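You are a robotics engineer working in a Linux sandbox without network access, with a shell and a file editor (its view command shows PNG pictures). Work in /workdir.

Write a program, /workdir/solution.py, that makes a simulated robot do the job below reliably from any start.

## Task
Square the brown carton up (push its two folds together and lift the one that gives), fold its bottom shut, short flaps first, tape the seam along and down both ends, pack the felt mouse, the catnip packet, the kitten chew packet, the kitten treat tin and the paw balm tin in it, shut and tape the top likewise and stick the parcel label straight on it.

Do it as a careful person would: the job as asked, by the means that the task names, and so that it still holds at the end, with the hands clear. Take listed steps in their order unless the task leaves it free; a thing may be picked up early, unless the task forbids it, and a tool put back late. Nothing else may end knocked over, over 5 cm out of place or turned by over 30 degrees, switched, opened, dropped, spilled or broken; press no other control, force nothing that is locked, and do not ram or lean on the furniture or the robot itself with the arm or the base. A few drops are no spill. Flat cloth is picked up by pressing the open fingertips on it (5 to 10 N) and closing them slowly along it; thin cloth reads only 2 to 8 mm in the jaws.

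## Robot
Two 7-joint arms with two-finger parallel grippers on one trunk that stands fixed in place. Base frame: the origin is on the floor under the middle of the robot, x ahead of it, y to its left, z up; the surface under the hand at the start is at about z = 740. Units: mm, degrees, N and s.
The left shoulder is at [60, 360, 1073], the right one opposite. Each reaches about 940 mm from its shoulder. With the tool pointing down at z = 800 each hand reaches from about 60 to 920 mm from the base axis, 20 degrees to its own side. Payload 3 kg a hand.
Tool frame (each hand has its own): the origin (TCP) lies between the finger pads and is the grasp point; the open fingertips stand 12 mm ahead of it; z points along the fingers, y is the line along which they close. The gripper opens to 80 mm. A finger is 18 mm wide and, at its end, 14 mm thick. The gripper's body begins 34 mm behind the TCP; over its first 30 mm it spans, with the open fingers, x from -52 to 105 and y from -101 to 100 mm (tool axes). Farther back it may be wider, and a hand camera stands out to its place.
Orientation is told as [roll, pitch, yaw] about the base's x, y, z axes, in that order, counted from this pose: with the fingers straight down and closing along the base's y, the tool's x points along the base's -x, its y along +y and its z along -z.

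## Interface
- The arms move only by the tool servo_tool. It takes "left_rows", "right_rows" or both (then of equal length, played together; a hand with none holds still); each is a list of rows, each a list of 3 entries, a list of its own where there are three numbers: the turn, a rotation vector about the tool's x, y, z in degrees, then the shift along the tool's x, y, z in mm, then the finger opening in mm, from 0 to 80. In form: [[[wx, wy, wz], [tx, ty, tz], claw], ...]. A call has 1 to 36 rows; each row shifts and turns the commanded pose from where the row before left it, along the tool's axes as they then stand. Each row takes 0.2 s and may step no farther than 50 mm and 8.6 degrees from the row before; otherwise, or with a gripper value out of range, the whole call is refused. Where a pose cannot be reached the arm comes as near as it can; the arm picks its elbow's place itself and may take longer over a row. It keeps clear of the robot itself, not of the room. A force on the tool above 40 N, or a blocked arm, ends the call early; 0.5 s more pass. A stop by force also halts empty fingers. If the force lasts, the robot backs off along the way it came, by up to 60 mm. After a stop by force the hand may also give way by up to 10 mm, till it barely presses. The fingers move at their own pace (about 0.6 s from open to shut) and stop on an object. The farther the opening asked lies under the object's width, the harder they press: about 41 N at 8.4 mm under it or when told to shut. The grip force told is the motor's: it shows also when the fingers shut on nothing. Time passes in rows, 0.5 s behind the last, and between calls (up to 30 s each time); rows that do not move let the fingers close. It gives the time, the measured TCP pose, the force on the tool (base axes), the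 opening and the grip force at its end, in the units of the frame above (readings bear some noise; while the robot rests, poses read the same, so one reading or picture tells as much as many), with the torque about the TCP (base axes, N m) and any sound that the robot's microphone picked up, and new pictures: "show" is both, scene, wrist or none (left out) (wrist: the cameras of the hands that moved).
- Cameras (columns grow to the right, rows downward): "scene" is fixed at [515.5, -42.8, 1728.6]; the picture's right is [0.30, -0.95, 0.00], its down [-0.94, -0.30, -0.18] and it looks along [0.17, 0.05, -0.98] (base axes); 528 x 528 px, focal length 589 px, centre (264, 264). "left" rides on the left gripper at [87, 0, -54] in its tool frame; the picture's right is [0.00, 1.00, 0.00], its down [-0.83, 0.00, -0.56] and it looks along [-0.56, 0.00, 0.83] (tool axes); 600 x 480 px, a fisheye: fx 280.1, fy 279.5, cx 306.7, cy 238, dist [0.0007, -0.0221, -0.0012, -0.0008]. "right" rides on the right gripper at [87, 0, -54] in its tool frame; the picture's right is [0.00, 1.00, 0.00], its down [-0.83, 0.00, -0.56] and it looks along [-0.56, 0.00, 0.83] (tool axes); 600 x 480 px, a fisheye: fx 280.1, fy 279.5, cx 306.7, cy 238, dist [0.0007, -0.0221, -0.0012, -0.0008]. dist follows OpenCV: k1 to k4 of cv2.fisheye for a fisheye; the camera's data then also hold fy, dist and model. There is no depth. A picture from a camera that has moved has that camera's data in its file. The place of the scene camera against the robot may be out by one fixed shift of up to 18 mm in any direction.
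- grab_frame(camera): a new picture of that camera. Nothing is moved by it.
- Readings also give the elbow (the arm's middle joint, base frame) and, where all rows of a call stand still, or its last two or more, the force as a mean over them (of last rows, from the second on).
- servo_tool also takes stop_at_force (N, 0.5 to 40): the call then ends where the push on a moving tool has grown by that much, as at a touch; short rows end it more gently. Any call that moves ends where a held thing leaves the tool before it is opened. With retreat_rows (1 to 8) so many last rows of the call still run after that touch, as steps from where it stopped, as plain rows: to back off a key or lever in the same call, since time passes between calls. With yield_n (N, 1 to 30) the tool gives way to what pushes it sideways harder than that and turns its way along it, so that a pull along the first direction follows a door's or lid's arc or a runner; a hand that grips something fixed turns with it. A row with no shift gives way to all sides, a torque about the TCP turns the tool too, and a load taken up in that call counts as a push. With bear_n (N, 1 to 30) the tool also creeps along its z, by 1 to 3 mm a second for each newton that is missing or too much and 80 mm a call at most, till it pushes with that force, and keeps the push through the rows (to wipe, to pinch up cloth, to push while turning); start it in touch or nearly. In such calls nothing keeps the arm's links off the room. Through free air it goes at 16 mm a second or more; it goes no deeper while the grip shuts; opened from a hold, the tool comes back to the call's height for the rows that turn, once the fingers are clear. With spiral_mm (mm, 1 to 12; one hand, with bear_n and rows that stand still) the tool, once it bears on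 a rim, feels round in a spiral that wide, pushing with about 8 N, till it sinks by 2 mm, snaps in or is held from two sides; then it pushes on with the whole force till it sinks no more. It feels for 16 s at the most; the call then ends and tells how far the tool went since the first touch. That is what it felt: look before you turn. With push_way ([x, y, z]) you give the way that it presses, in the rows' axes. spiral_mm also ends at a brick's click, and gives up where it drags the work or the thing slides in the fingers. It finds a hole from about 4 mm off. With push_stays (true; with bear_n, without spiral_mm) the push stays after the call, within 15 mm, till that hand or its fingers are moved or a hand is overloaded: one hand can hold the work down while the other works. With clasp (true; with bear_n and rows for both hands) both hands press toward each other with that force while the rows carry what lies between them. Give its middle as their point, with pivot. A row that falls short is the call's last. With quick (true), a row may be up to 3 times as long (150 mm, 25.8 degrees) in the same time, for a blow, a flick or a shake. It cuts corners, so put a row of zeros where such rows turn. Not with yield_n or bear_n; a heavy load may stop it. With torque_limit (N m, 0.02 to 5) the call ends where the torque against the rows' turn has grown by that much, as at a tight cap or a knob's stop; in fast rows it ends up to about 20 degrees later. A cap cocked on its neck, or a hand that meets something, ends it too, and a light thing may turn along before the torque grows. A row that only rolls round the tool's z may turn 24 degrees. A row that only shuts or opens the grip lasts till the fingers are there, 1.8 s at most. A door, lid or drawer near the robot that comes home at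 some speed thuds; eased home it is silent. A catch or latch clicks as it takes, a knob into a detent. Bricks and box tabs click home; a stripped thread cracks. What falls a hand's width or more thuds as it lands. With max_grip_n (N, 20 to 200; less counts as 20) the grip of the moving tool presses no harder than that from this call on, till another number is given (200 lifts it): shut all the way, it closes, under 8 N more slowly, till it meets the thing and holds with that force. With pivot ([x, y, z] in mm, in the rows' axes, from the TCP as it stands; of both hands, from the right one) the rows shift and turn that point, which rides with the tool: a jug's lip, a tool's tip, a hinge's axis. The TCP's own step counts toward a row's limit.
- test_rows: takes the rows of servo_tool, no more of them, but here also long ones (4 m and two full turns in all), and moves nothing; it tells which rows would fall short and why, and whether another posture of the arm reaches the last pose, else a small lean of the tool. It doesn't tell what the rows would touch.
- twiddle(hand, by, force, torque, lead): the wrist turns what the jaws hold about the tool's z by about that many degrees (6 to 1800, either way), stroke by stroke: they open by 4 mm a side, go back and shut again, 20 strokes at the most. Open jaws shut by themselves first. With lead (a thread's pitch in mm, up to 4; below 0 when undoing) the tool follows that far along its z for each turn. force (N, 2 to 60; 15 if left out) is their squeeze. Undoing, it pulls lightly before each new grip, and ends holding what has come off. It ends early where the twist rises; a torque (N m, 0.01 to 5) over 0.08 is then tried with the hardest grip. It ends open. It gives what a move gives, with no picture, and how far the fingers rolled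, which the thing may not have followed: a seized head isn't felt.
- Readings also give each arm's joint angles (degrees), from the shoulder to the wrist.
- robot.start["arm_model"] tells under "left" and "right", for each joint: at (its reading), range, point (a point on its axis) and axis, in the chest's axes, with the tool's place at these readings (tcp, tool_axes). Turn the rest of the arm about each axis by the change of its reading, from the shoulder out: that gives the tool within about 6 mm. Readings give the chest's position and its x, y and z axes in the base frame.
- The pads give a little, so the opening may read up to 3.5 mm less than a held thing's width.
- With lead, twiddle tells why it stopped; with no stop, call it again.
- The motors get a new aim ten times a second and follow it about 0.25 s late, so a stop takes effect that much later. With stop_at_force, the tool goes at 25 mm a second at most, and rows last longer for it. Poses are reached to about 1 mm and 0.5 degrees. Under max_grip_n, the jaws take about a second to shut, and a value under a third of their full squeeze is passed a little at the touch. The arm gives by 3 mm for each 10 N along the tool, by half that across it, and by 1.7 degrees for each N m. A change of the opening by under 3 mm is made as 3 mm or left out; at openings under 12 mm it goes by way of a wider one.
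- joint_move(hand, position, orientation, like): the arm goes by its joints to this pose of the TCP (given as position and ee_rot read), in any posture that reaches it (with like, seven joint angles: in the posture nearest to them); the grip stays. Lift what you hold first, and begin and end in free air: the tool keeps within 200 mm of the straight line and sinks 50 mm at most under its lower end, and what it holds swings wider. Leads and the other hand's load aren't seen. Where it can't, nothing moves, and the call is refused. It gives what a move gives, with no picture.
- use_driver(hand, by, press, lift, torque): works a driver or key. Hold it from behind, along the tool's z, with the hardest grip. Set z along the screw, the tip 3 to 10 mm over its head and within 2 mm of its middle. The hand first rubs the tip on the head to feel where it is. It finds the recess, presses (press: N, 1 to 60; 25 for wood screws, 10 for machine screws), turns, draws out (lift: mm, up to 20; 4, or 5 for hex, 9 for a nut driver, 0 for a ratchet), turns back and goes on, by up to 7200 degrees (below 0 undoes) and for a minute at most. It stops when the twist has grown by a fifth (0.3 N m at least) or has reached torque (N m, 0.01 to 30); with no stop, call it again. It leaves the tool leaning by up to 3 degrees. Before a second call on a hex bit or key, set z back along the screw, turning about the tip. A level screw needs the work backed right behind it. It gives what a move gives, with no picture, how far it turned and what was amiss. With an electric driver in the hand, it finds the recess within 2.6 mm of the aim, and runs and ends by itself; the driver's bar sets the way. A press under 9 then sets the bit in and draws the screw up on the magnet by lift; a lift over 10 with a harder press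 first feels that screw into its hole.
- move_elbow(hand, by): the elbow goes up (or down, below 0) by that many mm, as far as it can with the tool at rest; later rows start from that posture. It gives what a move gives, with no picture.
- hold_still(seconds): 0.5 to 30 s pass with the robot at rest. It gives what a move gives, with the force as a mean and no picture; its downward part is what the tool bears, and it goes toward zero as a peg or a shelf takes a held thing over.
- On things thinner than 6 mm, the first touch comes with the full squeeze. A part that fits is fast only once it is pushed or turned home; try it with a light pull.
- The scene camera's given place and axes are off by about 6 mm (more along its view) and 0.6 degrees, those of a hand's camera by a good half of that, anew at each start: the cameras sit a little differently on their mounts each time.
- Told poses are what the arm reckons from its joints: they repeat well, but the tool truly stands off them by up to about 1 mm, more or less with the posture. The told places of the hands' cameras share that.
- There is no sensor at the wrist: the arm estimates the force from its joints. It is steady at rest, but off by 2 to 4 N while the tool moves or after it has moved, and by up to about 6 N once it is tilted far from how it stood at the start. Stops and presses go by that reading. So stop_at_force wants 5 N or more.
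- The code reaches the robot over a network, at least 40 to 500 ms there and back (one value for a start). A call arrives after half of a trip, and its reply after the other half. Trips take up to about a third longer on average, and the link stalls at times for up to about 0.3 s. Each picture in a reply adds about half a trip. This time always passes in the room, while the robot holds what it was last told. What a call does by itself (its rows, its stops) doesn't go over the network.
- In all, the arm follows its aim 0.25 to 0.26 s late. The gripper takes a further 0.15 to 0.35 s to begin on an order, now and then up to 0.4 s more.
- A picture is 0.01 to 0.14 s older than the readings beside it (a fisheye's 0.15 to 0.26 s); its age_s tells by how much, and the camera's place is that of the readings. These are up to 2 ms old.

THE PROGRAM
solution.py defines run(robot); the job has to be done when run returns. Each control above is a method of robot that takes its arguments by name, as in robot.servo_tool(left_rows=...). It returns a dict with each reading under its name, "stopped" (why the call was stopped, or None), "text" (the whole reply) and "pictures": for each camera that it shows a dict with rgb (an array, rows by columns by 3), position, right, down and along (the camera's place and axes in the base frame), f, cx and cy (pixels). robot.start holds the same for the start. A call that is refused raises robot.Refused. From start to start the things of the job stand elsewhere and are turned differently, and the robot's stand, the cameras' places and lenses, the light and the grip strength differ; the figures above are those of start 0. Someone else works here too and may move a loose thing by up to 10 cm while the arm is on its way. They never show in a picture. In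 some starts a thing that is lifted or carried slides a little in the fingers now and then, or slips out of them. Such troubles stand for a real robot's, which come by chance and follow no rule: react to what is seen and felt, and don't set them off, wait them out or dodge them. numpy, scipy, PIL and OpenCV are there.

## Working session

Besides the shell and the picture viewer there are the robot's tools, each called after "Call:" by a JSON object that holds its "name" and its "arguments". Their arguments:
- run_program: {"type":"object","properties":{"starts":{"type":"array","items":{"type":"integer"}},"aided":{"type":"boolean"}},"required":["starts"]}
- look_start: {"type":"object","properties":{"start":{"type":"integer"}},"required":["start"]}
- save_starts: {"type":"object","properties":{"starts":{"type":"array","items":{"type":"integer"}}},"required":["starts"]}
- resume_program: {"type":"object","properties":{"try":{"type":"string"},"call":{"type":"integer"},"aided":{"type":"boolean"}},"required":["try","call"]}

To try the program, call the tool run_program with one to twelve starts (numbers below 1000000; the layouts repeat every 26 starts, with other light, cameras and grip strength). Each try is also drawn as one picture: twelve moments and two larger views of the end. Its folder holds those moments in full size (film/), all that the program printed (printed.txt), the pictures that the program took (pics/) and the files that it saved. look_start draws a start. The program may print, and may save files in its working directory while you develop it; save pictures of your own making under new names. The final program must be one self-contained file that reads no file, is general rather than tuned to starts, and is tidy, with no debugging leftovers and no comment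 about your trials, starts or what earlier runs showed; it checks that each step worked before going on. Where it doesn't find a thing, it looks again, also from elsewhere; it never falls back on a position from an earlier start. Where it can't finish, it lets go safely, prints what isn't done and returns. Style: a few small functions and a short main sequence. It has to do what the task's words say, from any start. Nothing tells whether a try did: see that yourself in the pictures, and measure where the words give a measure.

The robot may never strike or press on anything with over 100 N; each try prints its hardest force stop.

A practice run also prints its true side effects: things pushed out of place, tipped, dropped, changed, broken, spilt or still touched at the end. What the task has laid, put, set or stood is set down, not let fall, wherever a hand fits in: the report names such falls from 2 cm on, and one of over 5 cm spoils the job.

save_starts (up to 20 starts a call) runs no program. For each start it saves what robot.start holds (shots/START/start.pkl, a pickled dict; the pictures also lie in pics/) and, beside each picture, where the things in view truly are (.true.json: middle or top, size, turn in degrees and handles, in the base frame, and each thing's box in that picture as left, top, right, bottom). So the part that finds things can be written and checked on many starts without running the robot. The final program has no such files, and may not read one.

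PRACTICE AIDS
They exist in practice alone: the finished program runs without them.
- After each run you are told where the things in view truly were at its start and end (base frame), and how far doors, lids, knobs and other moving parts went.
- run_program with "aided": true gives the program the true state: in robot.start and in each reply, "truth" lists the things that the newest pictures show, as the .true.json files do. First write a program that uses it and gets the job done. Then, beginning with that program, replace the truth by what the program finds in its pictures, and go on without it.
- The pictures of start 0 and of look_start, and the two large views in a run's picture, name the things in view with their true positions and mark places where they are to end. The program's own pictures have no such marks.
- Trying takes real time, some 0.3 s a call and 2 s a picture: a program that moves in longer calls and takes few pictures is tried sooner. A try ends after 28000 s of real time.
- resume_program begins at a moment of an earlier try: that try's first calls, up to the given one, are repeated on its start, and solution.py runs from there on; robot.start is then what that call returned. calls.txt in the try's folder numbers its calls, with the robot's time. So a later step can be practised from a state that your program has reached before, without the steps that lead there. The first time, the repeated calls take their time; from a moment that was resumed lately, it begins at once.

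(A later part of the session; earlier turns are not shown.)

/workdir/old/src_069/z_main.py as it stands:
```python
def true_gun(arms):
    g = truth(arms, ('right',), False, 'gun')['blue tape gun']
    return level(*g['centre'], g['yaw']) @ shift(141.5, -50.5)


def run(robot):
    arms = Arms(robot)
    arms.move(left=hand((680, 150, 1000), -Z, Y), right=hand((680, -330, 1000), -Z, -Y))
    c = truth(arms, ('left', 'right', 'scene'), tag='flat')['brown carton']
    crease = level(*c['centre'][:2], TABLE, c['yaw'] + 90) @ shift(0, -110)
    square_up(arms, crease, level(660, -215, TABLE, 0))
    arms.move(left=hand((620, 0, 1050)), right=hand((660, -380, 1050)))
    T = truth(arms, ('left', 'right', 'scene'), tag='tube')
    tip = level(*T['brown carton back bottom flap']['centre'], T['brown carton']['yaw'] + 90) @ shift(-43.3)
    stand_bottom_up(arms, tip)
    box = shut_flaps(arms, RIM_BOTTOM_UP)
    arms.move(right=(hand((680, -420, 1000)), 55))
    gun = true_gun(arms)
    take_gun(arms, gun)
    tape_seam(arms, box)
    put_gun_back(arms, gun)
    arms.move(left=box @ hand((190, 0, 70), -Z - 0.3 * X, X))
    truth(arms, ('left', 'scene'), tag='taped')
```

```bash
cd /workdir && cat b.sh && wc -l src/*.py && cat src/a_base.py
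```

```text
cat src/a_base.py src/dev.py $(ls src/[b-y]_*.py) ${1:-src/z_main.py} > solution.py; python3 -c "import ast;ast.parse(open('solution.py').read())"
  190 src/a_base.py
  196 src/b_eyes.py
  406 src/c_carton.py
  147 src/d_tape.py
   65 src/dev.py
  251 src/e_pack.py
   88 src/f_label.py
   81 src/z_main.py
 1424 total
from collections import namedtuple
from contextlib import suppress
from functools import partial
from types import SimpleNamespace

import cv2
import numpy as np
from scipy.ndimage import gaussian_filter1d
from scipy.spatial.transform import Rotation

# Poses are 4x4 matrices; lengths are in mm, angles in degrees.
X, Y, Z = np.eye(3)
HANDS = ('left', 'right')
TABLE = 740.0
FREE = 32  # The length of a row in free air.


class Trouble(Exception):
    """A step did not work."""


def sin(a):
    return np.sin(np.radians(a))


def cos(a):
    return np.cos(np.radians(a))


def unit(v):
    return np.asarray(v, float) / np.linalg.norm(v)


def frame(point=(0, 0, 0), axes=np.eye(3)):
    pose = np.eye(4)
    pose[:3, :3], pose[:3, 3] = axes, point
    return pose


def shift(x=0.0, y=0.0, z=0.0):
    return frame((x, y, z))


def turn(axis, angle):
    return frame(axes=Rotation.from_rotvec(unit(axis) * angle, degrees=True).as_matrix())


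def level(x, y, z, yaw):
    return shift(x, y, z) @ turn(Z, yaw)


def heading(pose):
    return np.degrees(np.arctan2(pose[1, 0], pose[0, 0]))


def apply(pose, points):
    return np.asarray(points, float) @ pose[:3, :3].T + pose[:3, 3]


def inverse(pose):
    return np.linalg.inv(pose)


def along(base, x=0.0, y=0.0, z=0.0):
    """A shift along the axes of `base`."""
    return frame(base[:3, :3] @ (x, y, z))


def swing(pose):
    return Rotation.from_matrix(pose[:3, :3]).as_rotvec(degrees=True)


def between(a, b, part):
    turned = Rotation.from_rotvec(swing(inverse(a) @ b) * part, degrees=True).as_matrix()
    return frame(a[:3, 3] + (b[:3, 3] - a[:3, 3]) * part, a[:3, :3] @ turned)


def hand(point, pointing=-Z, camera=-X, touch=(0, 0, 0)):
    """The tool pose that puts the tool's own point `touch` at `point`."""
    z = unit(pointing)
    x = unit(camera - z * (z @ camera))
    return frame(point, np.column_stack([x, np.cross(z, x), z])) @ frame(-np.array(touch, float))


TIP, BACK_EDGE = (0, 0, 12), (-9, 0, 12)
DOWN = hand((0, 0, 0))


class Arms:
    """Moves the hands along poses and keeps the newest readings."""

    def __init__(self, robot):
        self.robot, self.last = robot, dict(robot.start)
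        self.claw = {h: min(80.0, self.last[h + '_width']) for h in HANDS}
        self.aim = {h: self.pose(h) for h in HANDS}
        self.camera_offset = {h: np.zeros(3) for h in HANDS}
        self.heard = ''

    def pose(self, h):
        axes = Rotation.from_euler('xyz', self.last[h + '_ee_rot'], degrees=True).as_matrix()
        return frame(self.last[h + '_position'], axes) @ DOWN

    def force(self, h):
        return np.array(self.last[h + '_wrist_force'])

    def width(self, h):
        return self.last[h + '_width']

    def holds(self, h):
        return self.width(h) > self.claw[h] + 1.5

    def call(self, control, **arguments):
        try:
            reply = getattr(self.robot, control)(**arguments)
        except self.robot.Refused as why:
            raise Trouble('the robot refused a move: %s' % why)
        self.last.update(reply)
        self.heard += ''.join(line for line in reply['text'].split('\n') if line.startswith('heard'))
        note(self, reply)  # DEV
        return reply

    def move(self, step=FREE, angle=8, feel=None, grip=None, **ways):
        """Lead each named hand through its list of poses, or of (pose, opening), in step with the other.

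        With `feel` the move ends at a touch of that force, and True tells so."""
        ways = {h: way if isinstance(way, list) else [way] for h, way in ways.items()}
        track = {h: [(self.aim[h], self.claw[h])] for h in ways}
        for i in range(max(map(len, ways.values()))):
            goal = {h: way[min(i, len(way) - 1)] for h, way in ways.items()}
            goal = {h: g if isinstance(g, tuple) else (g, track[h][-1][1]) for h, g in goal.items()}
            gaps = [inverse(track[h][-1][0]) @ goal[h][0] for h in ways]
            count = int(max(max(np.linalg.norm(g[:3, 3]) / step, np.linalg.norm(swing(g)) / angle) for g in gaps) - 1e-6) + 1
            for h in ways:
                start = track[h][-1][0]
                track[h] += [(between(start, goal[h][0], (k + 1) / count), goal[h][1]) for k in range(count)]
        options = {name: value for name, value in (('stop_at_force', feel), ('max_grip_n', grip)) if value}
        for first in range(0, len(track[next(iter(ways))]) - 1, 36):
            for h in ways:
                part = track[h][first:first + 37]
                gaps = [inverse(a[0]) @ b[0] for a, b in zip(part, part[1:])]
                options[h + '_rows'] = [[swing(g).tolist(), g[:3, 3].tolist(), float(p[1])] for g, p in zip(gaps, part[1:])]
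                self.aim[h], self.claw[h] = part[-1]
            reply = self.call('servo_tool', **options)
            if reply['stopped'] or 'short by' in reply['text']:
                self.aim.update({h: self.pose(h) for h in (HANDS if reply['stopped'] else ways)})
                if feel and reply['stopped']:
                    return True
                raise Trouble(reply['stopped'] or 'a pose was out of reach')
        return False

    def go(self, step=FREE, **ways):
        """Move through free air; there the readings tell where the hands are really aimed."""
        self.move(step, **ways)
        for h in ways:
            self.aim[h] = frame(self.pose(h)[:3, 3], between(self.aim[h], self.pose(h), 0.5)[:3, :3])

    def travel(self, h, pose, opening=None, step=FREE):
        """Go to a pose with the fingers downward, turning the way round that the wrist allows."""
        stop = -55 if h == 'left' else 55
        old, new = [(heading(p) - stop) % 360 + stop for p in (self.aim[h], pose)]
        half = level(*(self.aim[h] + pose)[:3, 3] / 2, (old + new) / 2) @ turn(X, 180)
        way = [half, pose] if abs(new - old) > 150 else [pose]
        self.go(step, **{h: [(p, self.claw[h] if opening is None else opening) for p in way]})

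    def nudge(self, step=FREE, **offsets):
        self.move(step, **{h: frame(offset) @ self.aim[h] for h, offset in offsets.items()})

    def touch(self, h, reach, press=0.0):
        """Sink slowly by `reach` at the most, till the hand meets something, and then by `press` more."""
        if not self.move(1.5, feel=5, **{h: shift(z=-reach) @ self.aim[h]}):
            raise Trouble('the hand met nothing where it should have')
        if press:
            self.nudge(2, **{h: -press * Z})

    def jaws(self, h, opening, grip=None):
        """Open or shut a hand, wait for the fingers to come to rest and tell how far apart they are."""
        for _ in range(5):
            before = self.width(h)
            self.move(grip=grip, **{h: (self.aim[h], opening)})
            if abs(self.width(h) - before) < 0.5 or abs(self.width(h) - opening) < 0.7:
                break
        return self.width(h)

    def jump(self, h, pose, posture):
        """Go through free air by the joints, into the posture nearest to the given one."""
        angles = Rotation.from_matrix((pose @ DOWN)[:3, :3]).as_euler('xyz', degrees=True)
        self.call('joint_move', hand=h, position=pose[:3, 3].tolist(), orientation=angles.tolist(), like=list(posture))
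        self.aim[h] = self.pose(h)
```

```bash
cd /workdir && cat src/b_eyes.py src/dev.py
```

```text
# Seeing. A model is a function of a few numbers that gives a thing's edges and the blocks that may hide them.
# A block is a frame with half sizes.
def grid(*sides):
    return np.stack(np.meshgrid(*sides, indexing='ij'), -1).reshape(-1, len(sides))


CORNERS = grid((-1, 1), (-1, 1), (-1, 1))
BLOCK_EDGES = np.array([(a, b) for a in CORNERS for b in CORNERS if (b - a).sum() == np.abs(b - a).sum() == 2])


def solid(*blocks):
    return np.vstack([apply(middle, BLOCK_EDGES * half) for middle, half in blocks]), blocks


def ring(middle, radius):
    points = apply(middle, [(radius * cos(a), radius * sin(a), 0) for a in range(0, 361, 20)])
    return np.stack([points[:-1], points[1:]], 1)


def gap(points, blocks):
    """How near the points come to any of the blocks; below 0 they are inside one."""
    outside = [np.abs(apply(inverse(middle), points)) - half for middle, half in blocks]
    return min((np.linalg.norm(np.maximum(out, 0), axis=1) + np.minimum(out.max(1), 0)).min() for out in outside)


def hand_outline(pose, opening):
    out = opening / 2 + 14
    return apply(pose, np.vstack([grid((-9, 9), (-out, -out + 14, out - 14, out), (12, -10)), grid((-9, 9), (-out - 10, out + 10), (-20,)),
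                                  grid((-31, 0, 31), np.linspace(-102, 102, 13), (-34, -60, -90)), grid((-60, 74, 108), (-15, 15), (-41, -75)),
                                  grid((-50, 0, 50), (-50, 0, 50), (-113, -160, -210))]))


class View:
    """A picture of a hand's fisheye camera, which sits `offset` from its told place (tool axes)."""

    def __init__(self, picture, tool, offset=np.zeros(3)):
        self.lens, self.tool = picture, tool
        u, _, v = np.linalg.svd([picture['right'], picture['down'], picture['along']])
        self.axes, self.place = u @ v, picture['position'] + tool[:3, :3] @ offset
        self.tone = cv2.GaussianBlur(np.log(np.ascontiguousarray(picture['rgb'], np.float32) + 10), (0, 0), 0.7)

    def project(self, points):
        x, y, z = np.moveaxis((points - self.place) @ self.axes.T, -1, 0)
        radius = np.hypot(x, y) + 1e-9
        angle = np.minimum(np.arctan2(radius, z), 1.6)
        scale = angle * np.polyval([*self.lens['dist'][::-1], 1], angle ** 2) / radius
        return np.stack([self.lens['cx'] + self.lens['f'] * x * scale, self.lens['cy'] + self.lens['fy'] * y * scale], -1)

    def sees(self, points, blocks=()):
        pixels = self.project(points)
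        seen = (np.linalg.norm(pixels - (self.lens['cx'], self.lens['cy']), axis=-1) < 285) & (4 < pixels[..., 1]) & (pixels[..., 1] < 405)
        for middle, half in blocks:
            eye = apply(inverse(middle), self.place)
            way = apply(inverse(middle), points) - eye + 1e-9
            near, far = np.sort([(side * (np.array(half) - 0.1) - eye) / way for side in (-1, 1)], axis=0)
            seen &= ~((near.max(-1) < far.min(-1)) & (near.max(-1) < 1))
        return seen

    def pale(self, points):
        """Whether the points look much paler than the picture as a whole."""
        return np.median(sample(self.tone, self.project(points))[:, 2]) > np.median(self.tone[100:400, 150:450, 2]) + 0.4

    def patches(self, hues, strength, z):
        """The patches of a colour at a height over the table, largest first: x, y, direction, length and width.

        The colour's range of hues and its least strength count from what most of the table looks like."""
        points = grid(range(440, 1040, 2), range(-640, 560, 2), (z,)).reshape(300, -1, 3)
        tone, seen = sample(self.tone, self.project(points)), self.sees(points)
        tints = tone[..., 0] - tone[..., 1] + 1j * (tone[..., 2] - tone[..., 1])
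        tints -= np.median(tints[seen].real) + 1j * np.median(tints[seen].imag)
        hue = np.angle(tints, deg=True) % 360
        mask = np.uint8((hues[0] < hue) & (hue < hues[1]) & (np.abs(tints) > strength) & seen)
        for step, size in ((cv2.MORPH_CLOSE, 9), (cv2.MORPH_OPEN, 7)):
            mask = cv2.morphologyEx(mask, step, cv2.getStructuringElement(cv2.MORPH_ELLIPSE, (size, size)))
        found = []
        for outline in sorted(cv2.findContours(mask, cv2.RETR_EXTERNAL, cv2.CHAIN_APPROX_NONE)[0], key=cv2.contourArea, reverse=True):
            (column, row), (across, down), angle = cv2.minAreaRect(outline)
            found.append((440 + 2 * row, 2 * column - 640, 90 * (across > down) - angle, 2 * max(across, down), 2 * min(across, down)))
        return found


def sample(image, pixels):
    rows = pixels.astype(np.float32).reshape(len(pixels), -1, 2)
    return cv2.remap(image, rows, None, cv2.INTER_LINEAR, borderMode=cv2.BORDER_REPLICATE).reshape(*pixels.shape[:-1], 3)


def edge_profiles(views, model, numbers, spread, reach=60):
    """For each visible piece of the model's edges: how strong an edge the picture has at each distance beside it,
    and by how many pixels the piece moves for a change of each number by its spread."""
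    edges, blocks = model(*numbers)
    counts = np.round(np.linalg.norm(edges[:, 1] - edges[:, 0], axis=1) / 15 + 0.15).astype(int)
    which = np.repeat(range(len(edges)), counts)
    parts = (np.concatenate([np.arange(n) for n in counts])[:, None] + np.linspace(0.1, 0.9, 5)) / counts[which, None]

    def pieces(edges):
        return edges[which, :1] + parts[..., None] * (edges[which, 1:] - edges[which, :1])

    points, moved = pieces(edges), np.array([pieces(model(*numbers + step)[0])[:, 2] for step in np.diag(spread) / 20])
    profiles, slopes = [np.zeros((0, 2 * reach + 1))], [np.zeros((0, len(numbers)))]
    for view in views:
        pixels = view.project(points)
        run = pixels[:, -1] - pixels[:, 0]
        length = np.linalg.norm(run, axis=1)
        seen = view.sees(points[:, 2], blocks) & (length > 4)
        if seen.any():
            normal = run[seen, ::-1] * (1, -1) / length[seen, None]
            strips = sample(view.tone, pixels[seen, :, None] + np.arange(-reach - 1, reach + 2)[:, None] * normal[:, None, None]).mean(1)
            contrast = np.linalg.norm(strips[:, 2:] - strips[:, :-2], axis=2)
            profiles.append(contrast / (contrast + 0.12))
            slopes.append(20 * np.einsum('kpi,pi->pk', view.project(moved[:, seen]) - pixels[seen, 2], normal))
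    return np.vstack(profiles), np.vstack(slopes)


def fit(views, model, guess, spread, scales=(1, 0.5, 0.25, 0.1)):
    """The numbers near `guess` at which the model's edges lie best on those in the pictures, and how well they do."""
    numbers, spread, chance = np.array(guess, float), np.array(spread, float), np.random.default_rng(0)
    fewest = max(4, len(model(*numbers)[0]) / 3)
    for scale in scales:
        profiles, slopes = edge_profiles(views, model, numbers, spread)
        if len(profiles) < fewest:
            return numbers, 0.0
        rows, reach = np.arange(len(profiles)) * profiles.shape[1], profiles.shape[1] // 2
        profiles -= gaussian_filter1d(profiles, 6)
        middle, width = np.zeros(len(numbers)), np.full(len(numbers), float(scale))
        for _ in range(8):
            soft = gaussian_filter1d(profiles, np.clip(np.median(np.linalg.norm(slopes * width, axis=1)) / 4, 0.5, 2.5))
            steps = middle + width * chance.normal(size=(1000, len(numbers)))
            places = np.clip(np.rint(steps @ slopes.T).astype(int), -reach, reach) + reach + rows
            scores = soft.take(places).mean(1) - 0.002 * (((numbers - guess) / spread + steps) ** 2).sum(1)
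            best = steps[np.argsort(-scores)[:30]]
            middle, width = best.mean(0), 0.2 * width + 0.9 * best.std(0)
        numbers = numbers + middle * spread
    return numbers, scores.max()


def best_fit(views, model, guesses, spread):
    rough = max((fit(views, model, guess, spread, (1, 0.4)) for guess in guesses), key=lambda found: found[1])
    return fit(views, model, rough[0], np.array(spread) / 3)


def around(guess, offsets):
    return guess + np.pad(offsets, ((0, 0), (0, len(guess) - 3)))


def locate(views, model, guesses, spread, sure, loose=True):
    """Fit a model whose first numbers are x, y and yaw; unless a loose thing surely is near a guess, search all round."""
    def search(offsets, spread):
        return best_fit(views, model, np.vstack([around(guess, offsets) for guess in guesses]), spread)

    found = search(np.vstack([CORNERS[[0, 3, 5, 6]], [0, 0, 0]]) * spread[:3], spread)
    if loose and found[1] < sure:
        steps = range(-90, 91, 45)
        wide = search(grid(steps, steps, (-16, 0, 16)), (20, 20, 7, *spread[3:]))
        print('   wide search', found, wide)  # DEV
        found = wide if wide[1] > 1.2 * found[1] else found
    QUALITY[0] = found[1]  # DEV
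    return found[0] if found[1] > 0.7 * sure else None


def look(arms, h):
    return View(arms.call('grab_frame', camera=h)['pictures'][h], arms.pose(h), arms.camera_offset[h])


def find(arms, name, finder, free, busy=()):
    """What `finder` makes of the hands' views; if it finds nothing, the free hands look again from elsewhere."""
    home = {h: arms.aim[h] for h in free}
    for offset in ((0, 0, 0), (-30, 0, 40), (30, 0, 70)):
        if any(offset):
            arms.go(**{h: frame(offset) @ home[h] for h in free})
        found = finder([look(arms, h) for h in free + busy])
        report(arms, name, found)  # DEV
        if found is not None:
            if any(offset):
                arms.go(**home)
            return found
    raise Trouble('the %s cannot be found' % name)


def home_in(thing, hover, see, place=lambda thing: thing):
    """Hover at a thing until a look from there finds it unmoved."""
    for _ in range(4):
        hover(thing)
        before, thing = thing, see()
        if np.linalg.norm((place(thing) - place(before))[:3, 3]) < 12:
            return thing
    raise Trouble('a thing does not stay where it is')


def calibrate(arms, h):
    """Tell where a camera really sits from where it sees the dark pads of its open jaws."""
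    corners = [(9, 40.5, 8.6), (9, 49, 8.6), (9, 49, 1.5), (9, 49, -5.6), (0.5, 49, -5.6), (-7, 49, -5.6)]
    edges = np.array([np.array(pair) * (1, side, 1) for pair in zip(corners, corners[1:]) for side in (1, -1)])
    picture = arms.call('grab_frame', camera=h)['pictures'][h]
    return best_fit([View(picture, arms.pose(h))], lambda *offset: (apply(arms.pose(h), edges - offset), ()), 4 * CORNERS, (4, 4, 4))


import pickle, warnings, sys, traceback, builtins
warnings.simplefilter('ignore')
np.set_printoptions(precision=1, suppress=True, linewidth=200)
TIGHT = {}; COUNT = [0]; SAVED = [0]; QUALITY = [0]; FITS = []; SEEN = {'truth': {}, 'pics': {}, 'poses': {}}
LOG = open('log.txt', 'w')
def print(*a, loud=False):
    builtins.print(*a, file=LOG, flush=True)
    if loud or str(a[0]).startswith(('Not done', 'The parcel')): builtins.print(*a)
def note(a, rep):
    COUNT[0] += 1
    if rep.get('pictures'):
        SEEN['truth'].update({e['name']: e for e in rep.get('truth', [])})
        for h, p in rep['pictures'].items(): SEEN['pics'][h] = dict(p, rgb=cv2.imencode('.png', p['rgb'])[1]); SEEN['poses'][h] = a.pose(h) if h in HANDS else None
    for h in HANDS:
        q = np.array(a.last[h + '_joint angles']); m = np.minimum(q - (-164, -99, -164, 6, -164, -33, -209), (164, 99, 164, 174, 164, 179, 119) - q)
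        key = (h, m.argmin()) if m.min() < 8 else None
        if key and key != TIGHT.get(h): print('   #%d tight %s' % (COUNT[0], h), q.round().astype(int), [f.name for f in traceback.extract_stack() if f.name not in ('call', 'move', 'go', 'note', 'nudge', 'to')][-1])
        TIGHT[h] = key
    for l in rep.get('text', '').split('\n'):
        if l.strip() and not l.startswith(('clock', 'left_', 'right_', 'chest', 'stops so far', 'left joints', 'right joints', 'hardest press', 'heard: rip', 'taken')) and '.png' not in l and 'as much as was asked' not in l: print('   #%d NOTE' % COUNT[0], l[:200])
def show(a, tag='', hs=HANDS, q=False):
    print(tag, '#%d t=%.0f' % (COUNT[0], a.last['clock']), *['%s%s F%s w%.0f%s' % (h[0], a.pose(h)[:3, 3], a.force(h), a.width(h), ' q%s' % np.round(a.last[h + '_joint angles']).astype(int) if q else '') for h in hs])
def tbox(T):
    c = T['brown carton']; yaw = (c['yaw'] + 90) % 180 - 90; F = level(*c['centre'], yaw)
    W = {k.split()[2]: apply(inverse(F), e['centre']) for k, e in T.items() if k.endswith('wall')}
    if 'back' in W: sk = np.degrees(np.arcsin(W['back'][0] / 170))
    elif W: w = next(iter(W.values())); sk = np.degrees(np.arcsin((w[0] - np.sign(w[0]) * 111.8) / 85))
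    else: sk = 0
    return np.array([*apply(F, (85 * sin(sk), 85 * cos(sk) + 1.8, 0))[:2], yaw, sk])
def tflaps(T):
    return ' '.join('%s%d' % (''.join(w[0] for w in k.split()[2:4]), e['now']) for k, e in sorted(T.items()) if k.endswith('flap') and 'now' in e)
def report(a, name, found):
    T = SEEN['truth']; SAVED[0] += 1; err = ''
    if hasattr(found, 'top'): found = found.top
    if found is not None and np.ndim(found) == 2: found = np.array(spot(found))
    try:
        if name == 'carton': err = '%s %s' % (found[:4] - tbox(T), tflaps(T))
        elif name == 'lying carton': c = T['brown carton']; err = found[:3] - (*c['centre'][:2], c['yaw'] + 90)
        elif name == 'carton on its end': err = left_flap_tip(on_end_wall(*found), found[3], found[2])[:3, 3] + 43.3 * X - T['brown carton back top flap']['centre']
        elif name == 'tape gun': g = T['blue tape gun']; err = (level(*found[:2], 0, found[2]) @ shift(-141.5, 50.5))[:2, 3] - g['centre'][:2]
        elif name.startswith('label'): err = found[:2] - T['parcel label']['centre'][:2]
        elif name in T: err = found[:2] - T[name]['centre'][:2]
    except Exception: pass
    print('SEE %d #%d t=%.0f %s %s q%.2f err %s' % (SAVED[0], COUNT[0], a.last['clock'], name, found, QUALITY[0], err), *(sorted(FITS, key=lambda f: -f[4])[:2] if name.endswith(('tin', 'packet')) else ()), 'tilt %d' % T[name]['tilt'] if T.get(name, {}).get('tilt') else ''); FITS.clear()
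    pickle.dump(dict(SEEN, tag=name, found=found, offset=a.camera_offset, width={h: a.width(h) for h in HANDS}), open('v%03d_%s.pkl' % (SAVED[0], name.split()[-1]), 'wb'))
    LAST[0] = T; QUALITY[0] = 0
    for k in SEEN: SEEN[k] = {}
LAST = [{}]
def packed(a, box):
    print('   packed', *['%s%s y%d t%d' % (g.name.split()[-2], apply(inverse(box), LAST[0][g.name]['centre']).round(), LAST[0][g.name]['yaw'], LAST[0][g.name].get('tilt', 0)) for g in GOODS if g.name in LAST[0] and LAST[0][g.name]['centre'][1] < 50])
def fail(a, why):
    print('FAILED #%d t=%.0f' % (COUNT[0], a.last['clock']), str(why)[:90], '|', ' < '.join('%s:%d' % (f.name, f.lineno) for f in traceback.extract_tb(why.__traceback__)[:0:-1]), loud=True)
    show(a, 'end', q=True)
    for cam in HANDS + ('scene',): a.call('grab_frame', camera=cam)
    report(a, 'failed', None)
def peek(a, tag, cams=('scene',)):
    for c in cams: a.call('grab_frame', camera=c)
    T = SEEN['truth']
    if 'brown carton' not in T: return report(a, tag, None)
    box = tbox(T); L = T.get('parcel label')
    print('peek', tag, box, L and (apply(inverse(level(*box[:2], 834.3, box[2])), L['centre']), L['yaw'] - box[2] + 90, L.get('tilt')), *['%s F%s w%.1f' % (h[0], a.force(h), a.width(h)) for h in HANDS], loud=tag == 'labelled')
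    report(a, tag, None)
def checkpoint(a, work, name):
    state = {k: tuple(v) if isinstance(v, tuple) else v for k, v in vars(work).items()}
    pickle.dump((name, state, a.camera_offset, a.claw), open('ck%d.pkl' % COUNT[0], 'wb')); print('STEP #%d t=%.0f %s' % (COUNT[0], a.last['clock'], name))
```

```bash
cd /workdir && cat src/e_pack.py src/z_main.py
```

```text
# The goods. A thing's frame lies in the middle of its top, x along its length.
Good = namedtuple('Good', 'name shape hues length width height grip_along grip_depth squeeze row pitch lean push_to top', defaults=[None])
GOODS = (Good('felt mouse', 'soft', (35, 75), 68, 28, 25, 0, 8, 28, -1, 0, 0, 58),
         Good('catnip packet', 'block', (165, 235), 84, 44, 32, 8, 3, 4, -1, 0, 26, -58),
         Good('kitten chew packet', 'block', (287, 335), 74, 50, 34, 7, 3, 4, -1, 8, 0, 0),
         Good('kitten treat tin', 'round', (73, 97), 50, 50, 42, 3, 3, 5, 1, 12, 24, -52),
         Good('paw balm tin', 'round', (250, 287), 42, 42, 28, 3, 3, 5, 1, 12, 0, 0))
BOARD, FLOOR, SHOULDER = 750.0, -84.5, (60, 360, 1073)
LOOKOUTS = (hand((760, 250, 990)), hand((620, 130, 990), -Z, Y), hand((760, 0, 1020), -Z, X), hand((560, 330, 1020), -Z, X))


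def goods_board(label):
    return label @ shift(117, -42, -90), (170, 110, 15)


def good_block(good):
    return good.top @ shift(z=-good.height / 2), np.array([good.length, good.width, good.height]) / 2


def good_model(good, z, x, y, yaw):
    top = level(x, y, z, yaw)
    middle, half = good_block(good._replace(top=top))
    if good.shape == 'block':
        return solid((middle, half))
    if good.length == good.width:
        return np.vstack([ring(top, half[0] + rim) for rim in (-2, 0.5)]), ()
    return np.vstack([ring(middle @ shift(y=side * half[1]) @ turn(X, 90), half[0]) for side in (1, -1)]), [(middle, half * (0.8, 1, 0.8))]


def spot_good(views, good, label):
    """The thing as it stands, or lies on its side, on its board or on the table. The mouse is told by its colour alone."""
    patches = [(patch, base) for base in (BOARD, TABLE) for patch in views[0].patches(good.hues, 0.32, base + 0.6 * good.height)[:4]
               if patch[0] > 465 and -300 < patch[1] < 510 and patch[3] < 130
               and (gap([(*patch[:2], TABLE)], [goods_board(label)]) < 0) == (base == BOARD)]
    if good.shape == 'soft':
        return next((good._replace(top=level(*patch[:2], base + good.height, patch[2]))
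                     for patch, base in patches if 55 < patch[3] < 85 and 20 < patch[4] < 40), None)
    best, least = None, 0.13
    for way, trust in ((good, 1), (good._replace(width=good.height, height=good.width), 0.8)):
        offsets = grid((-15, 0, 15), (-15, 0, 15), (0, 90)) if way.length > way.width else np.zeros((1, 3))
        for patch, base in patches:
            (x, y, yaw), quality = best_fit(views, partial(good_model, way, base + way.height), around(patch[:3], offsets), (7, 7, 8))
            FITS.append((round(trust, 1), round(x), round(y), round(yaw), round(float(quality), 2)))  # DEV
            if trust * quality > least:
                best, least = way._replace(top=level(x, y, base + way.height, yaw)), trust * quality
    QUALITY[0] = least  # DEV
    return best


def things_about(arms, goods, label):
    """The blocks of the label's feeder and of those goods that the left hand sees."""
    views = [look(arms, 'left')]
    seen = [spot_good(views, good, label) for good in goods]
    return [good_block(good) for good in seen if good] + [(label, (60, 42, 8)), feeder_model(*spot(label))[1][1]]


def carton_blocks(box):
    return [(box, (114, 89, 93)), (box @ shift(y=HALF_W) @ turn(X, OPEN[3]) @ shift(z=45), (112, 10, 45))]


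def overreach(pose):
    """By how much the left wrist would lie too far from its shoulder."""
    arm = apply(inverse(pose), SHOULDER) + 207 * Z
    return max(0, np.hypot(arm[2], np.hypot(*arm[:2]) - 88) - 710)


def swept(opening):
    """The outline of the hand on its way to the tool's origin."""
    return np.vstack([hand_outline(shift(z=-back), opening) for back in (0, 40, 85, 130)])


def strain(pose):
    """How awkward a pose is for the left arm."""
    twist = abs((heading(pose) + 50) % 360 - 180)
    folded = max(0, 340 - np.linalg.norm(apply(pose, -337 * Z) - SHOULDER))
    return twist / 20 + 5 * max(0, twist - 150) + 10 * overreach(pose) + folded


def grip_pose(good, yaw, askew, roll=0, pitch=0):
    middle = good.top @ turn(Z, yaw) @ shift(good.grip_along, 0, -good.grip_depth)
    return middle @ turn(Z, askew) @ turn(X, roll) @ turn(Y, pitch) @ hand((0, 0, 0), -Z, X)


def choose_grip(good, blocks):
    """The grip that is in reach, keeps the hand clear on its way and is least askew, and how clear it keeps."""
    def cost(angles):
        grip = grip_pose(good, *angles)
        outline = apply(grip, sweep)
        return (10 * max(0, 7 - gap(outline, blocks)) + np.linalg.norm(angles[1:] - (0, 0, good.pitch))
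                + 200 * (outline[:, 2].min() < good.top[2, 3] - good.height) + strain(grip))

    sweep = swept(good.width + 22)
    if good.length == good.width:
        choices = grid(range(0, 360, 15), (0,), (-14, -7, 0, 7, 14), range(-42, 43, 6))
    else:
        choices = grid((0, 180), range(-30, 31, 10), range(-25, 26, 5), (-40, -30, -20, -10, 0, 12, 25, 40))
    best = min(choices, key=cost)
    grip = grip_pose(good, *best)
    print('   choice', best, round(gap(apply(grip, sweep), blocks)), good.top[:3, 3], good.height)  # DEV
    return grip, gap(apply(grip, sweep), blocks)


def push_clear(arms, good, blocks):
    """Push a thing that the hand cannot get round to where it can, with shut fingers from behind."""
    def on_way(points, way):
        return np.vstack([points + part * way for part in (0, 0.25, 0.5, 0.75, 1)])

    def cost(way):
        return (np.linalg.norm(way) / 10 + 5 * max(0, 7 - max(gap(outline + way, blocks) for outline in grips))
                + max(0, 5 - gap(on_way(rim, way), blocks)) + 2 * max(0, abs(good.top[0, 3] + way[0] - 690) - 140))

    grips = [apply(grip_pose(good, yaw, askew), swept(good.width + 22)) for yaw in (0, 180) for askew in (-20, 0, 20)]
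    rim = apply(good.top, grid(np.linspace(-0.5, 0.5, 5), (-0.4, 0, 0.4), (1,)) * (good.length, good.width, 7 - good.height))
    plans = []
    for side, slant in grid(range(0, 360, 90), (-24, -12, 0, 12, 24)):
        track = good.top @ turn(Z, side + slant)
        price, far = min((cost(far * track[:3, 0]) + abs(slant) / 5, far) for far in range(24, 133, 12))
        behind, push = np.hypot(good.length * cos(side + slant), good.width * sin(side + slant)) / 2 + 26, (far + 12) * track[:3, 0]
        for yaw, askew, lean in grid(range(0, 360, 90), (-12, 0, 12), range(-32, 33, 8)) if price < 50 else ():
            start = track @ shift(-behind, 0, 10 - good.height) @ turn(Z, yaw + askew) @ turn(Y, lean) @ hand((0, 0, 0), -Z, X, TIP)
            room = gap(np.vstack([on_way(hand_outline(start, 0), way) for way in (push, 120 * Z)]), blocks)
            plans.append((price + 8 * max(0, 7 - room) + strain(start) / 4 + abs(askew) / 4 + abs(lean) / 12, start, push))
    if not plans:
        raise Trouble('there is no room round the ' + good.name)
    _, start, push = min(plans, key=lambda plan: plan[0])
    print('   push', _, push, heading(start), start[:3, 2], gap(np.vstack([on_way(hand_outline(start, 0), way) for way in (push, 120 * Z)]), blocks))  # DEV
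    arms.nudge(left=max(0, 990 - arms.aim['left'][2, 3]) * Z)
    arms.travel('left', shift(z=220) @ start, 0)
    arms.go(20, left=shift(z=70) @ start)
    arms.move(6, feel=7, left=start)
    show(arms, 'behind %s' % start[:3, 3], ('left',), q=True)  # DEV
    arms.move(5, feel=8, left=frame(push) @ arms.aim['left'])
    show(arms, 'pushed', ('left',), q=True)  # DEV
    arms.go(20, left=[frame(z * Z - 4 * unit(push)) @ arms.aim['left'] for z in (0, 220)])


def search(arms, good, label):
    for place in LOOKOUTS:
        arms.travel('left', place, 80)
        seen = spot_good([look(arms, 'left')], good, label)
        report(arms, good.name, seen and seen.top)  # DEV
        if seen:
            return seen
    raise Trouble('the %s cannot be found' % good.name)


def pick(arms, good, label, blocks):
    """Take the thing up, and tell how it lay."""
    def see():
        return find(arms, good.name, lambda views: spot_good(views, good, label), ('left',))

    def hover(seen):
        grip, room = choose_grip(seen, blocks)
        above = shift(-1.3 * overreach(grip @ shift(z=-130))) @ grip @ shift(z=-130)
        high = shift(min(0, 790 - above[0, 3]), 0, 985 - above[2, 3]) @ above
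        if np.linalg.norm(swing(inverse(above) @ arms.aim['left'])) + np.linalg.norm((above - arms.aim['left'])[:3, 3]) > 40:
            arms.nudge(left=max(0, 970 - arms.aim['left'][2, 3]) * Z + min(0, 790 - arms.aim['left'][0, 3]) * X)
            arms.travel('left', high, seen.width + 22)
        arms.go(left=(above, seen.width + 22))
        return grip, room, [above, high]

    for pushes_left in (2, 1, 0):
        seen = home_in(search(arms, good, label), hover, see, lambda seen: seen.top)
        grip, room, way_up = hover(seen)
        if room > 2.5 or not pushes_left:
            break
        push_clear(arms, seen, blocks)
    arms.go(left=grip @ shift(z=-45))
    if arms.move(12, feel=10, left=grip):
        raise Trouble('the hand met something on its way to the ' + good.name)
    for width in (seen.width, seen.height):
        if not arms.holds('left') or arms.claw['left'] > seen.width:
            arms.jaws('left', max(0, width - good.squeeze), grip=20)
    print('   grip', arms.width('left'), arms.last['left_grip_force'])  # DEV
    if not arms.holds('left') or arms.width('left') > max(seen.width, seen.height) + 6:
        raise Trouble('the %s is not well in the fingers' % good.name)
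    arms.move(10, left=grip @ shift(z=-40))
    arms.move(25, left=way_up)
    return seen


def inside(box, good, height, lean=0.0, x=0.0):
    """The hand in a thing's row. It only fits into the carton lengthwise and in the middle, with its camera over the other row."""
    aside = np.interp(height, (12, 27, 36), (0, 4, 10))
    tilt = turn(Y, lean) @ shift(z=-67) @ turn(X, good.row * good.pitch)
    return box @ shift(x, good.row * (22.5 + 0.85 * good.pitch) + aside, height + 67 * cos(lean)) @ tilt @ hand((0, 0, 0), -Z, -good.row * Y)


def put_in(arms, good, box):
    """Lower the thing till it stands, and let go. If it touches too soon, it is tried once more after a new look."""
    rest = FLOOR + max(26 if good.row < 0 else 31, (good.height - good.grip_depth) * cos(good.lean) + good.width / 2 * sin(good.lean))
    x = 0 if good.lean else 4
    arms.travel('left', inside(box, good, 150), step=25)
    for highest in (rest + 12, -10):
        box = confirm_box(arms, box, OPEN, ('left',))
        way = [inside(box, good, height) for height in (130, 60, 36, 27, 12, 0)]
        arms.go(left=way[0])
        if not arms.move(12, feel=8, left=way[1:] + [inside(box, good, max(-20, rest + 22), good.lean), inside(box, good, rest + 12, good.lean, x)]):
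            arms.move(2, feel=5, left=inside(box, good, rest, good.lean, x))
        show(arms, 'rest %.1f' % (rest + box[2, 3]), ('left',), q=True)  # DEV
        if not arms.holds('left'):
            raise Trouble('the %s has slipped' % good.name)
        if (arms.pose('left') - box)[2, 3] < highest:
            arms.jaws('left', max(good.width, arms.width('left')) + 8)
            arms.move(20, left=inside(box, good, max(-20, rest + 26), good.lean))
            return box
        arms.move(15, left=[pose for pose in way[::-1] if pose[2, 3] > arms.aim['left'][2, 3]] + [inside(box, good, 150)])
        box = see_box(arms, box, OPEN, ('left',)).frame
    raise Trouble('the %s does not go into the carton' % good.name)


def make_room(arms, good, box):
    """Put the shut fingers down beside the thing, and push it to its end of the carton by opening them."""
    opening, (lean, first, last) = 2 * (abs(good.push_to) - 18), (26, 0, 4) if good.push_to > 0 else (0, 4, -4)
    arms.move(left=[(inside(box, good, -15, lean, first), 0)] * 2)
    if not arms.move(8, feel=8, left=inside(box, good, FLOOR + 29, lean, first)):
        arms.move(left=[(inside(box, good, FLOOR + 29, lean * (1 - part), first + (last - first) * part), part * opening) for part in np.linspace(0.1, 1, 10)])
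        show(arms, 'swept', ('left',), q=True)  # DEV
        arms.move(left=(inside(box, good, FLOOR + 29), opening - 20))


def lies_in(arms, work, good):
    """Look into the carton, from the left hand's place above it, and tell whether the thing is there."""
    work.carton = see_box(arms, work.carton.frame, OPEN, ('left',))._replace(skew=None)
    packed(arms, work.carton.frame)  # DEV
    patches = look(arms, 'left').patches(good.hues, 0.42, RIM_UPRIGHT + FLOOR + good.height)
    places = [apply(inverse(work.carton.frame), (*patch[:2], 0))[:2] for patch in patches if patch[3] * patch[4] > good.length * good.width / 4]
    print('   in box', good.name, places, np.array([patch[3:] for patch in patches]).ravel())  # DEV
    return any((np.abs(place) < (110, 85)).all() for place in places)


def pack(good, arms, work):
    arms.go(right=hand((640, -480, 1080), -Z, -Y))
    if good.name in work.touched:
        arms.travel('left', inside(work.carton.frame, good, 150), 80)
        if lies_in(arms, work, good):
            return
    work.touched.add(good.name)
    arms.travel('left', LOOKOUTS[0], 80)
    blocks = things_about(arms, [other for other in GOODS if other.name not in work.touched], work.label)
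    blocks += carton_blocks(work.carton.frame) + [goods_board(shift(z=-2) @ work.label)]
    good = pick(arms, good, work.label, blocks)
    box = put_in(arms, good, work.carton.frame)
    if good.push_to:
        make_room(arms, good, box)
    arms.move(20, left=[inside(box, good, height) for height in (-15, 0, 12, 27, 36, 60)])
    arms.move(left=inside(box, good, 150))
    if not lies_in(arms, work, good):
        raise Trouble('the %s is not in the carton' % good.name)


def survey(arms, work):
    """Calibrate the cameras, and find the label, the tape gun and what else stands about."""
    arms.go(**{h: (frame((*arms.aim[h][:2, 3], 1060), arms.aim[h][:3, :3]), 80) for h in HANDS})
    first = {h: calibrate(arms, h) for h in HANDS}
    arms.go(left=OVER_FEEDER, right=OVER_GUN)
    for h in HANDS:
        arms.camera_offset[h] = max(first[h], calibrate(arms, h), key=lambda found: found[1])[0]
    print('  cal', arms.camera_offset)  # DEV
    work.label, work.gun = see_label(arms), see_gun(arms)
    boards = [goods_board(work.label), (work.gun @ shift(-136.5, 51, -44), (170, 80, 15))]
    work.blocks = boards + things_about(arms, GOODS, work.label)


def raise_hand(arms, h):
    back = arms.aim[h] @ shift(z=-50 * (not arms.holds(h)))
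    with suppress(Trouble):
        arms.go(20, **{h: [back, shift(z=max(0, 1080 - back[2, 3])) @ back]})


def let_go(arms, work, h):
    if arms.holds(h) and h == 'right':
        raise_hand(arms, h)
        put_gun_back(arms, work.gun)
    elif arms.holds(h):
        arms.move(5, feel=6, left=shift(z=TABLE + 14 - arms.aim[h][2, 3]) @ arms.aim[h])
    if arms.holds(h) or arms.claw[h] < 1:
        arms.jaws(h, min(80, arms.width(h) + 14))


def draw_back(arms, work):
    """Take the load off the hands, set down what they hold and bring them up to either side."""
    arms.aim = {h: arms.pose(h) for h in HANDS}
    with suppress(Trouble):
        arms.nudge(3, **{h: 12 * unit(arms.force(h)) if np.linalg.norm(arms.force(h)) > 5 else 0 * Z for h in HANDS})
    if arms.holds('right'):  # The tape tears off while the other hand still holds the carton.
        for pose in (arms.aim['right'] @ shift(z=-160), GUN_ASIDE):
            with suppress(Trouble):
                arms.go(15, right=pose)
    for h in sorted(HANDS, key=lambda h: (arms.holds(h), -arms.aim[h][2, 3])):
        for _ in range(2):
            with suppress(Trouble):
                let_go(arms, work, h)
        raise_hand(arms, h)
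        with suppress(Trouble):
            arms.jump(h, hand((600, 380 if h == 'left' else -380, 1100)), POSTURE['down'])


def insist(arms, work, name, step):
    """Do a step; after a mishap the hands draw back and it starts anew from what they then see."""
    for _ in range(5):
        checkpoint(arms, work, name)  # DEV
        try:
            step(arms, work)
            return True
        except Trouble as why:
            fail(arms, why)  # DEV
            print('While trying to %s: %s.' % (name, why))
            draw_back(arms, work)
            if any(map(arms.holds, HANDS)):
                break
    return False


def run(robot):
    arms, work = Arms(robot), SimpleNamespace(touched=set())
    steps = [('look round', survey),
             ('square the carton up', square_up),
             ('stand it bottom up', stand_bottom_up),
             ('shut and tape its bottom', shut_and_tape),
             ('lay it over', lay_on_end_wall),
             ('stand it upright', stand_upright),
             *[('pack the ' + good.name, partial(pack, good)) for good in GOODS],
             ('shut and tape its top', shut_and_tape),
             ('stick the label on', label_box)]
    while steps and insist(arms, work, *steps[0]):
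        steps.pop(0)
    if steps:
        print('Not done: %s.' % ', '.join(name for name, _ in steps))
    else:
        draw_back(arms, work)
        print('The parcel is done.')
```

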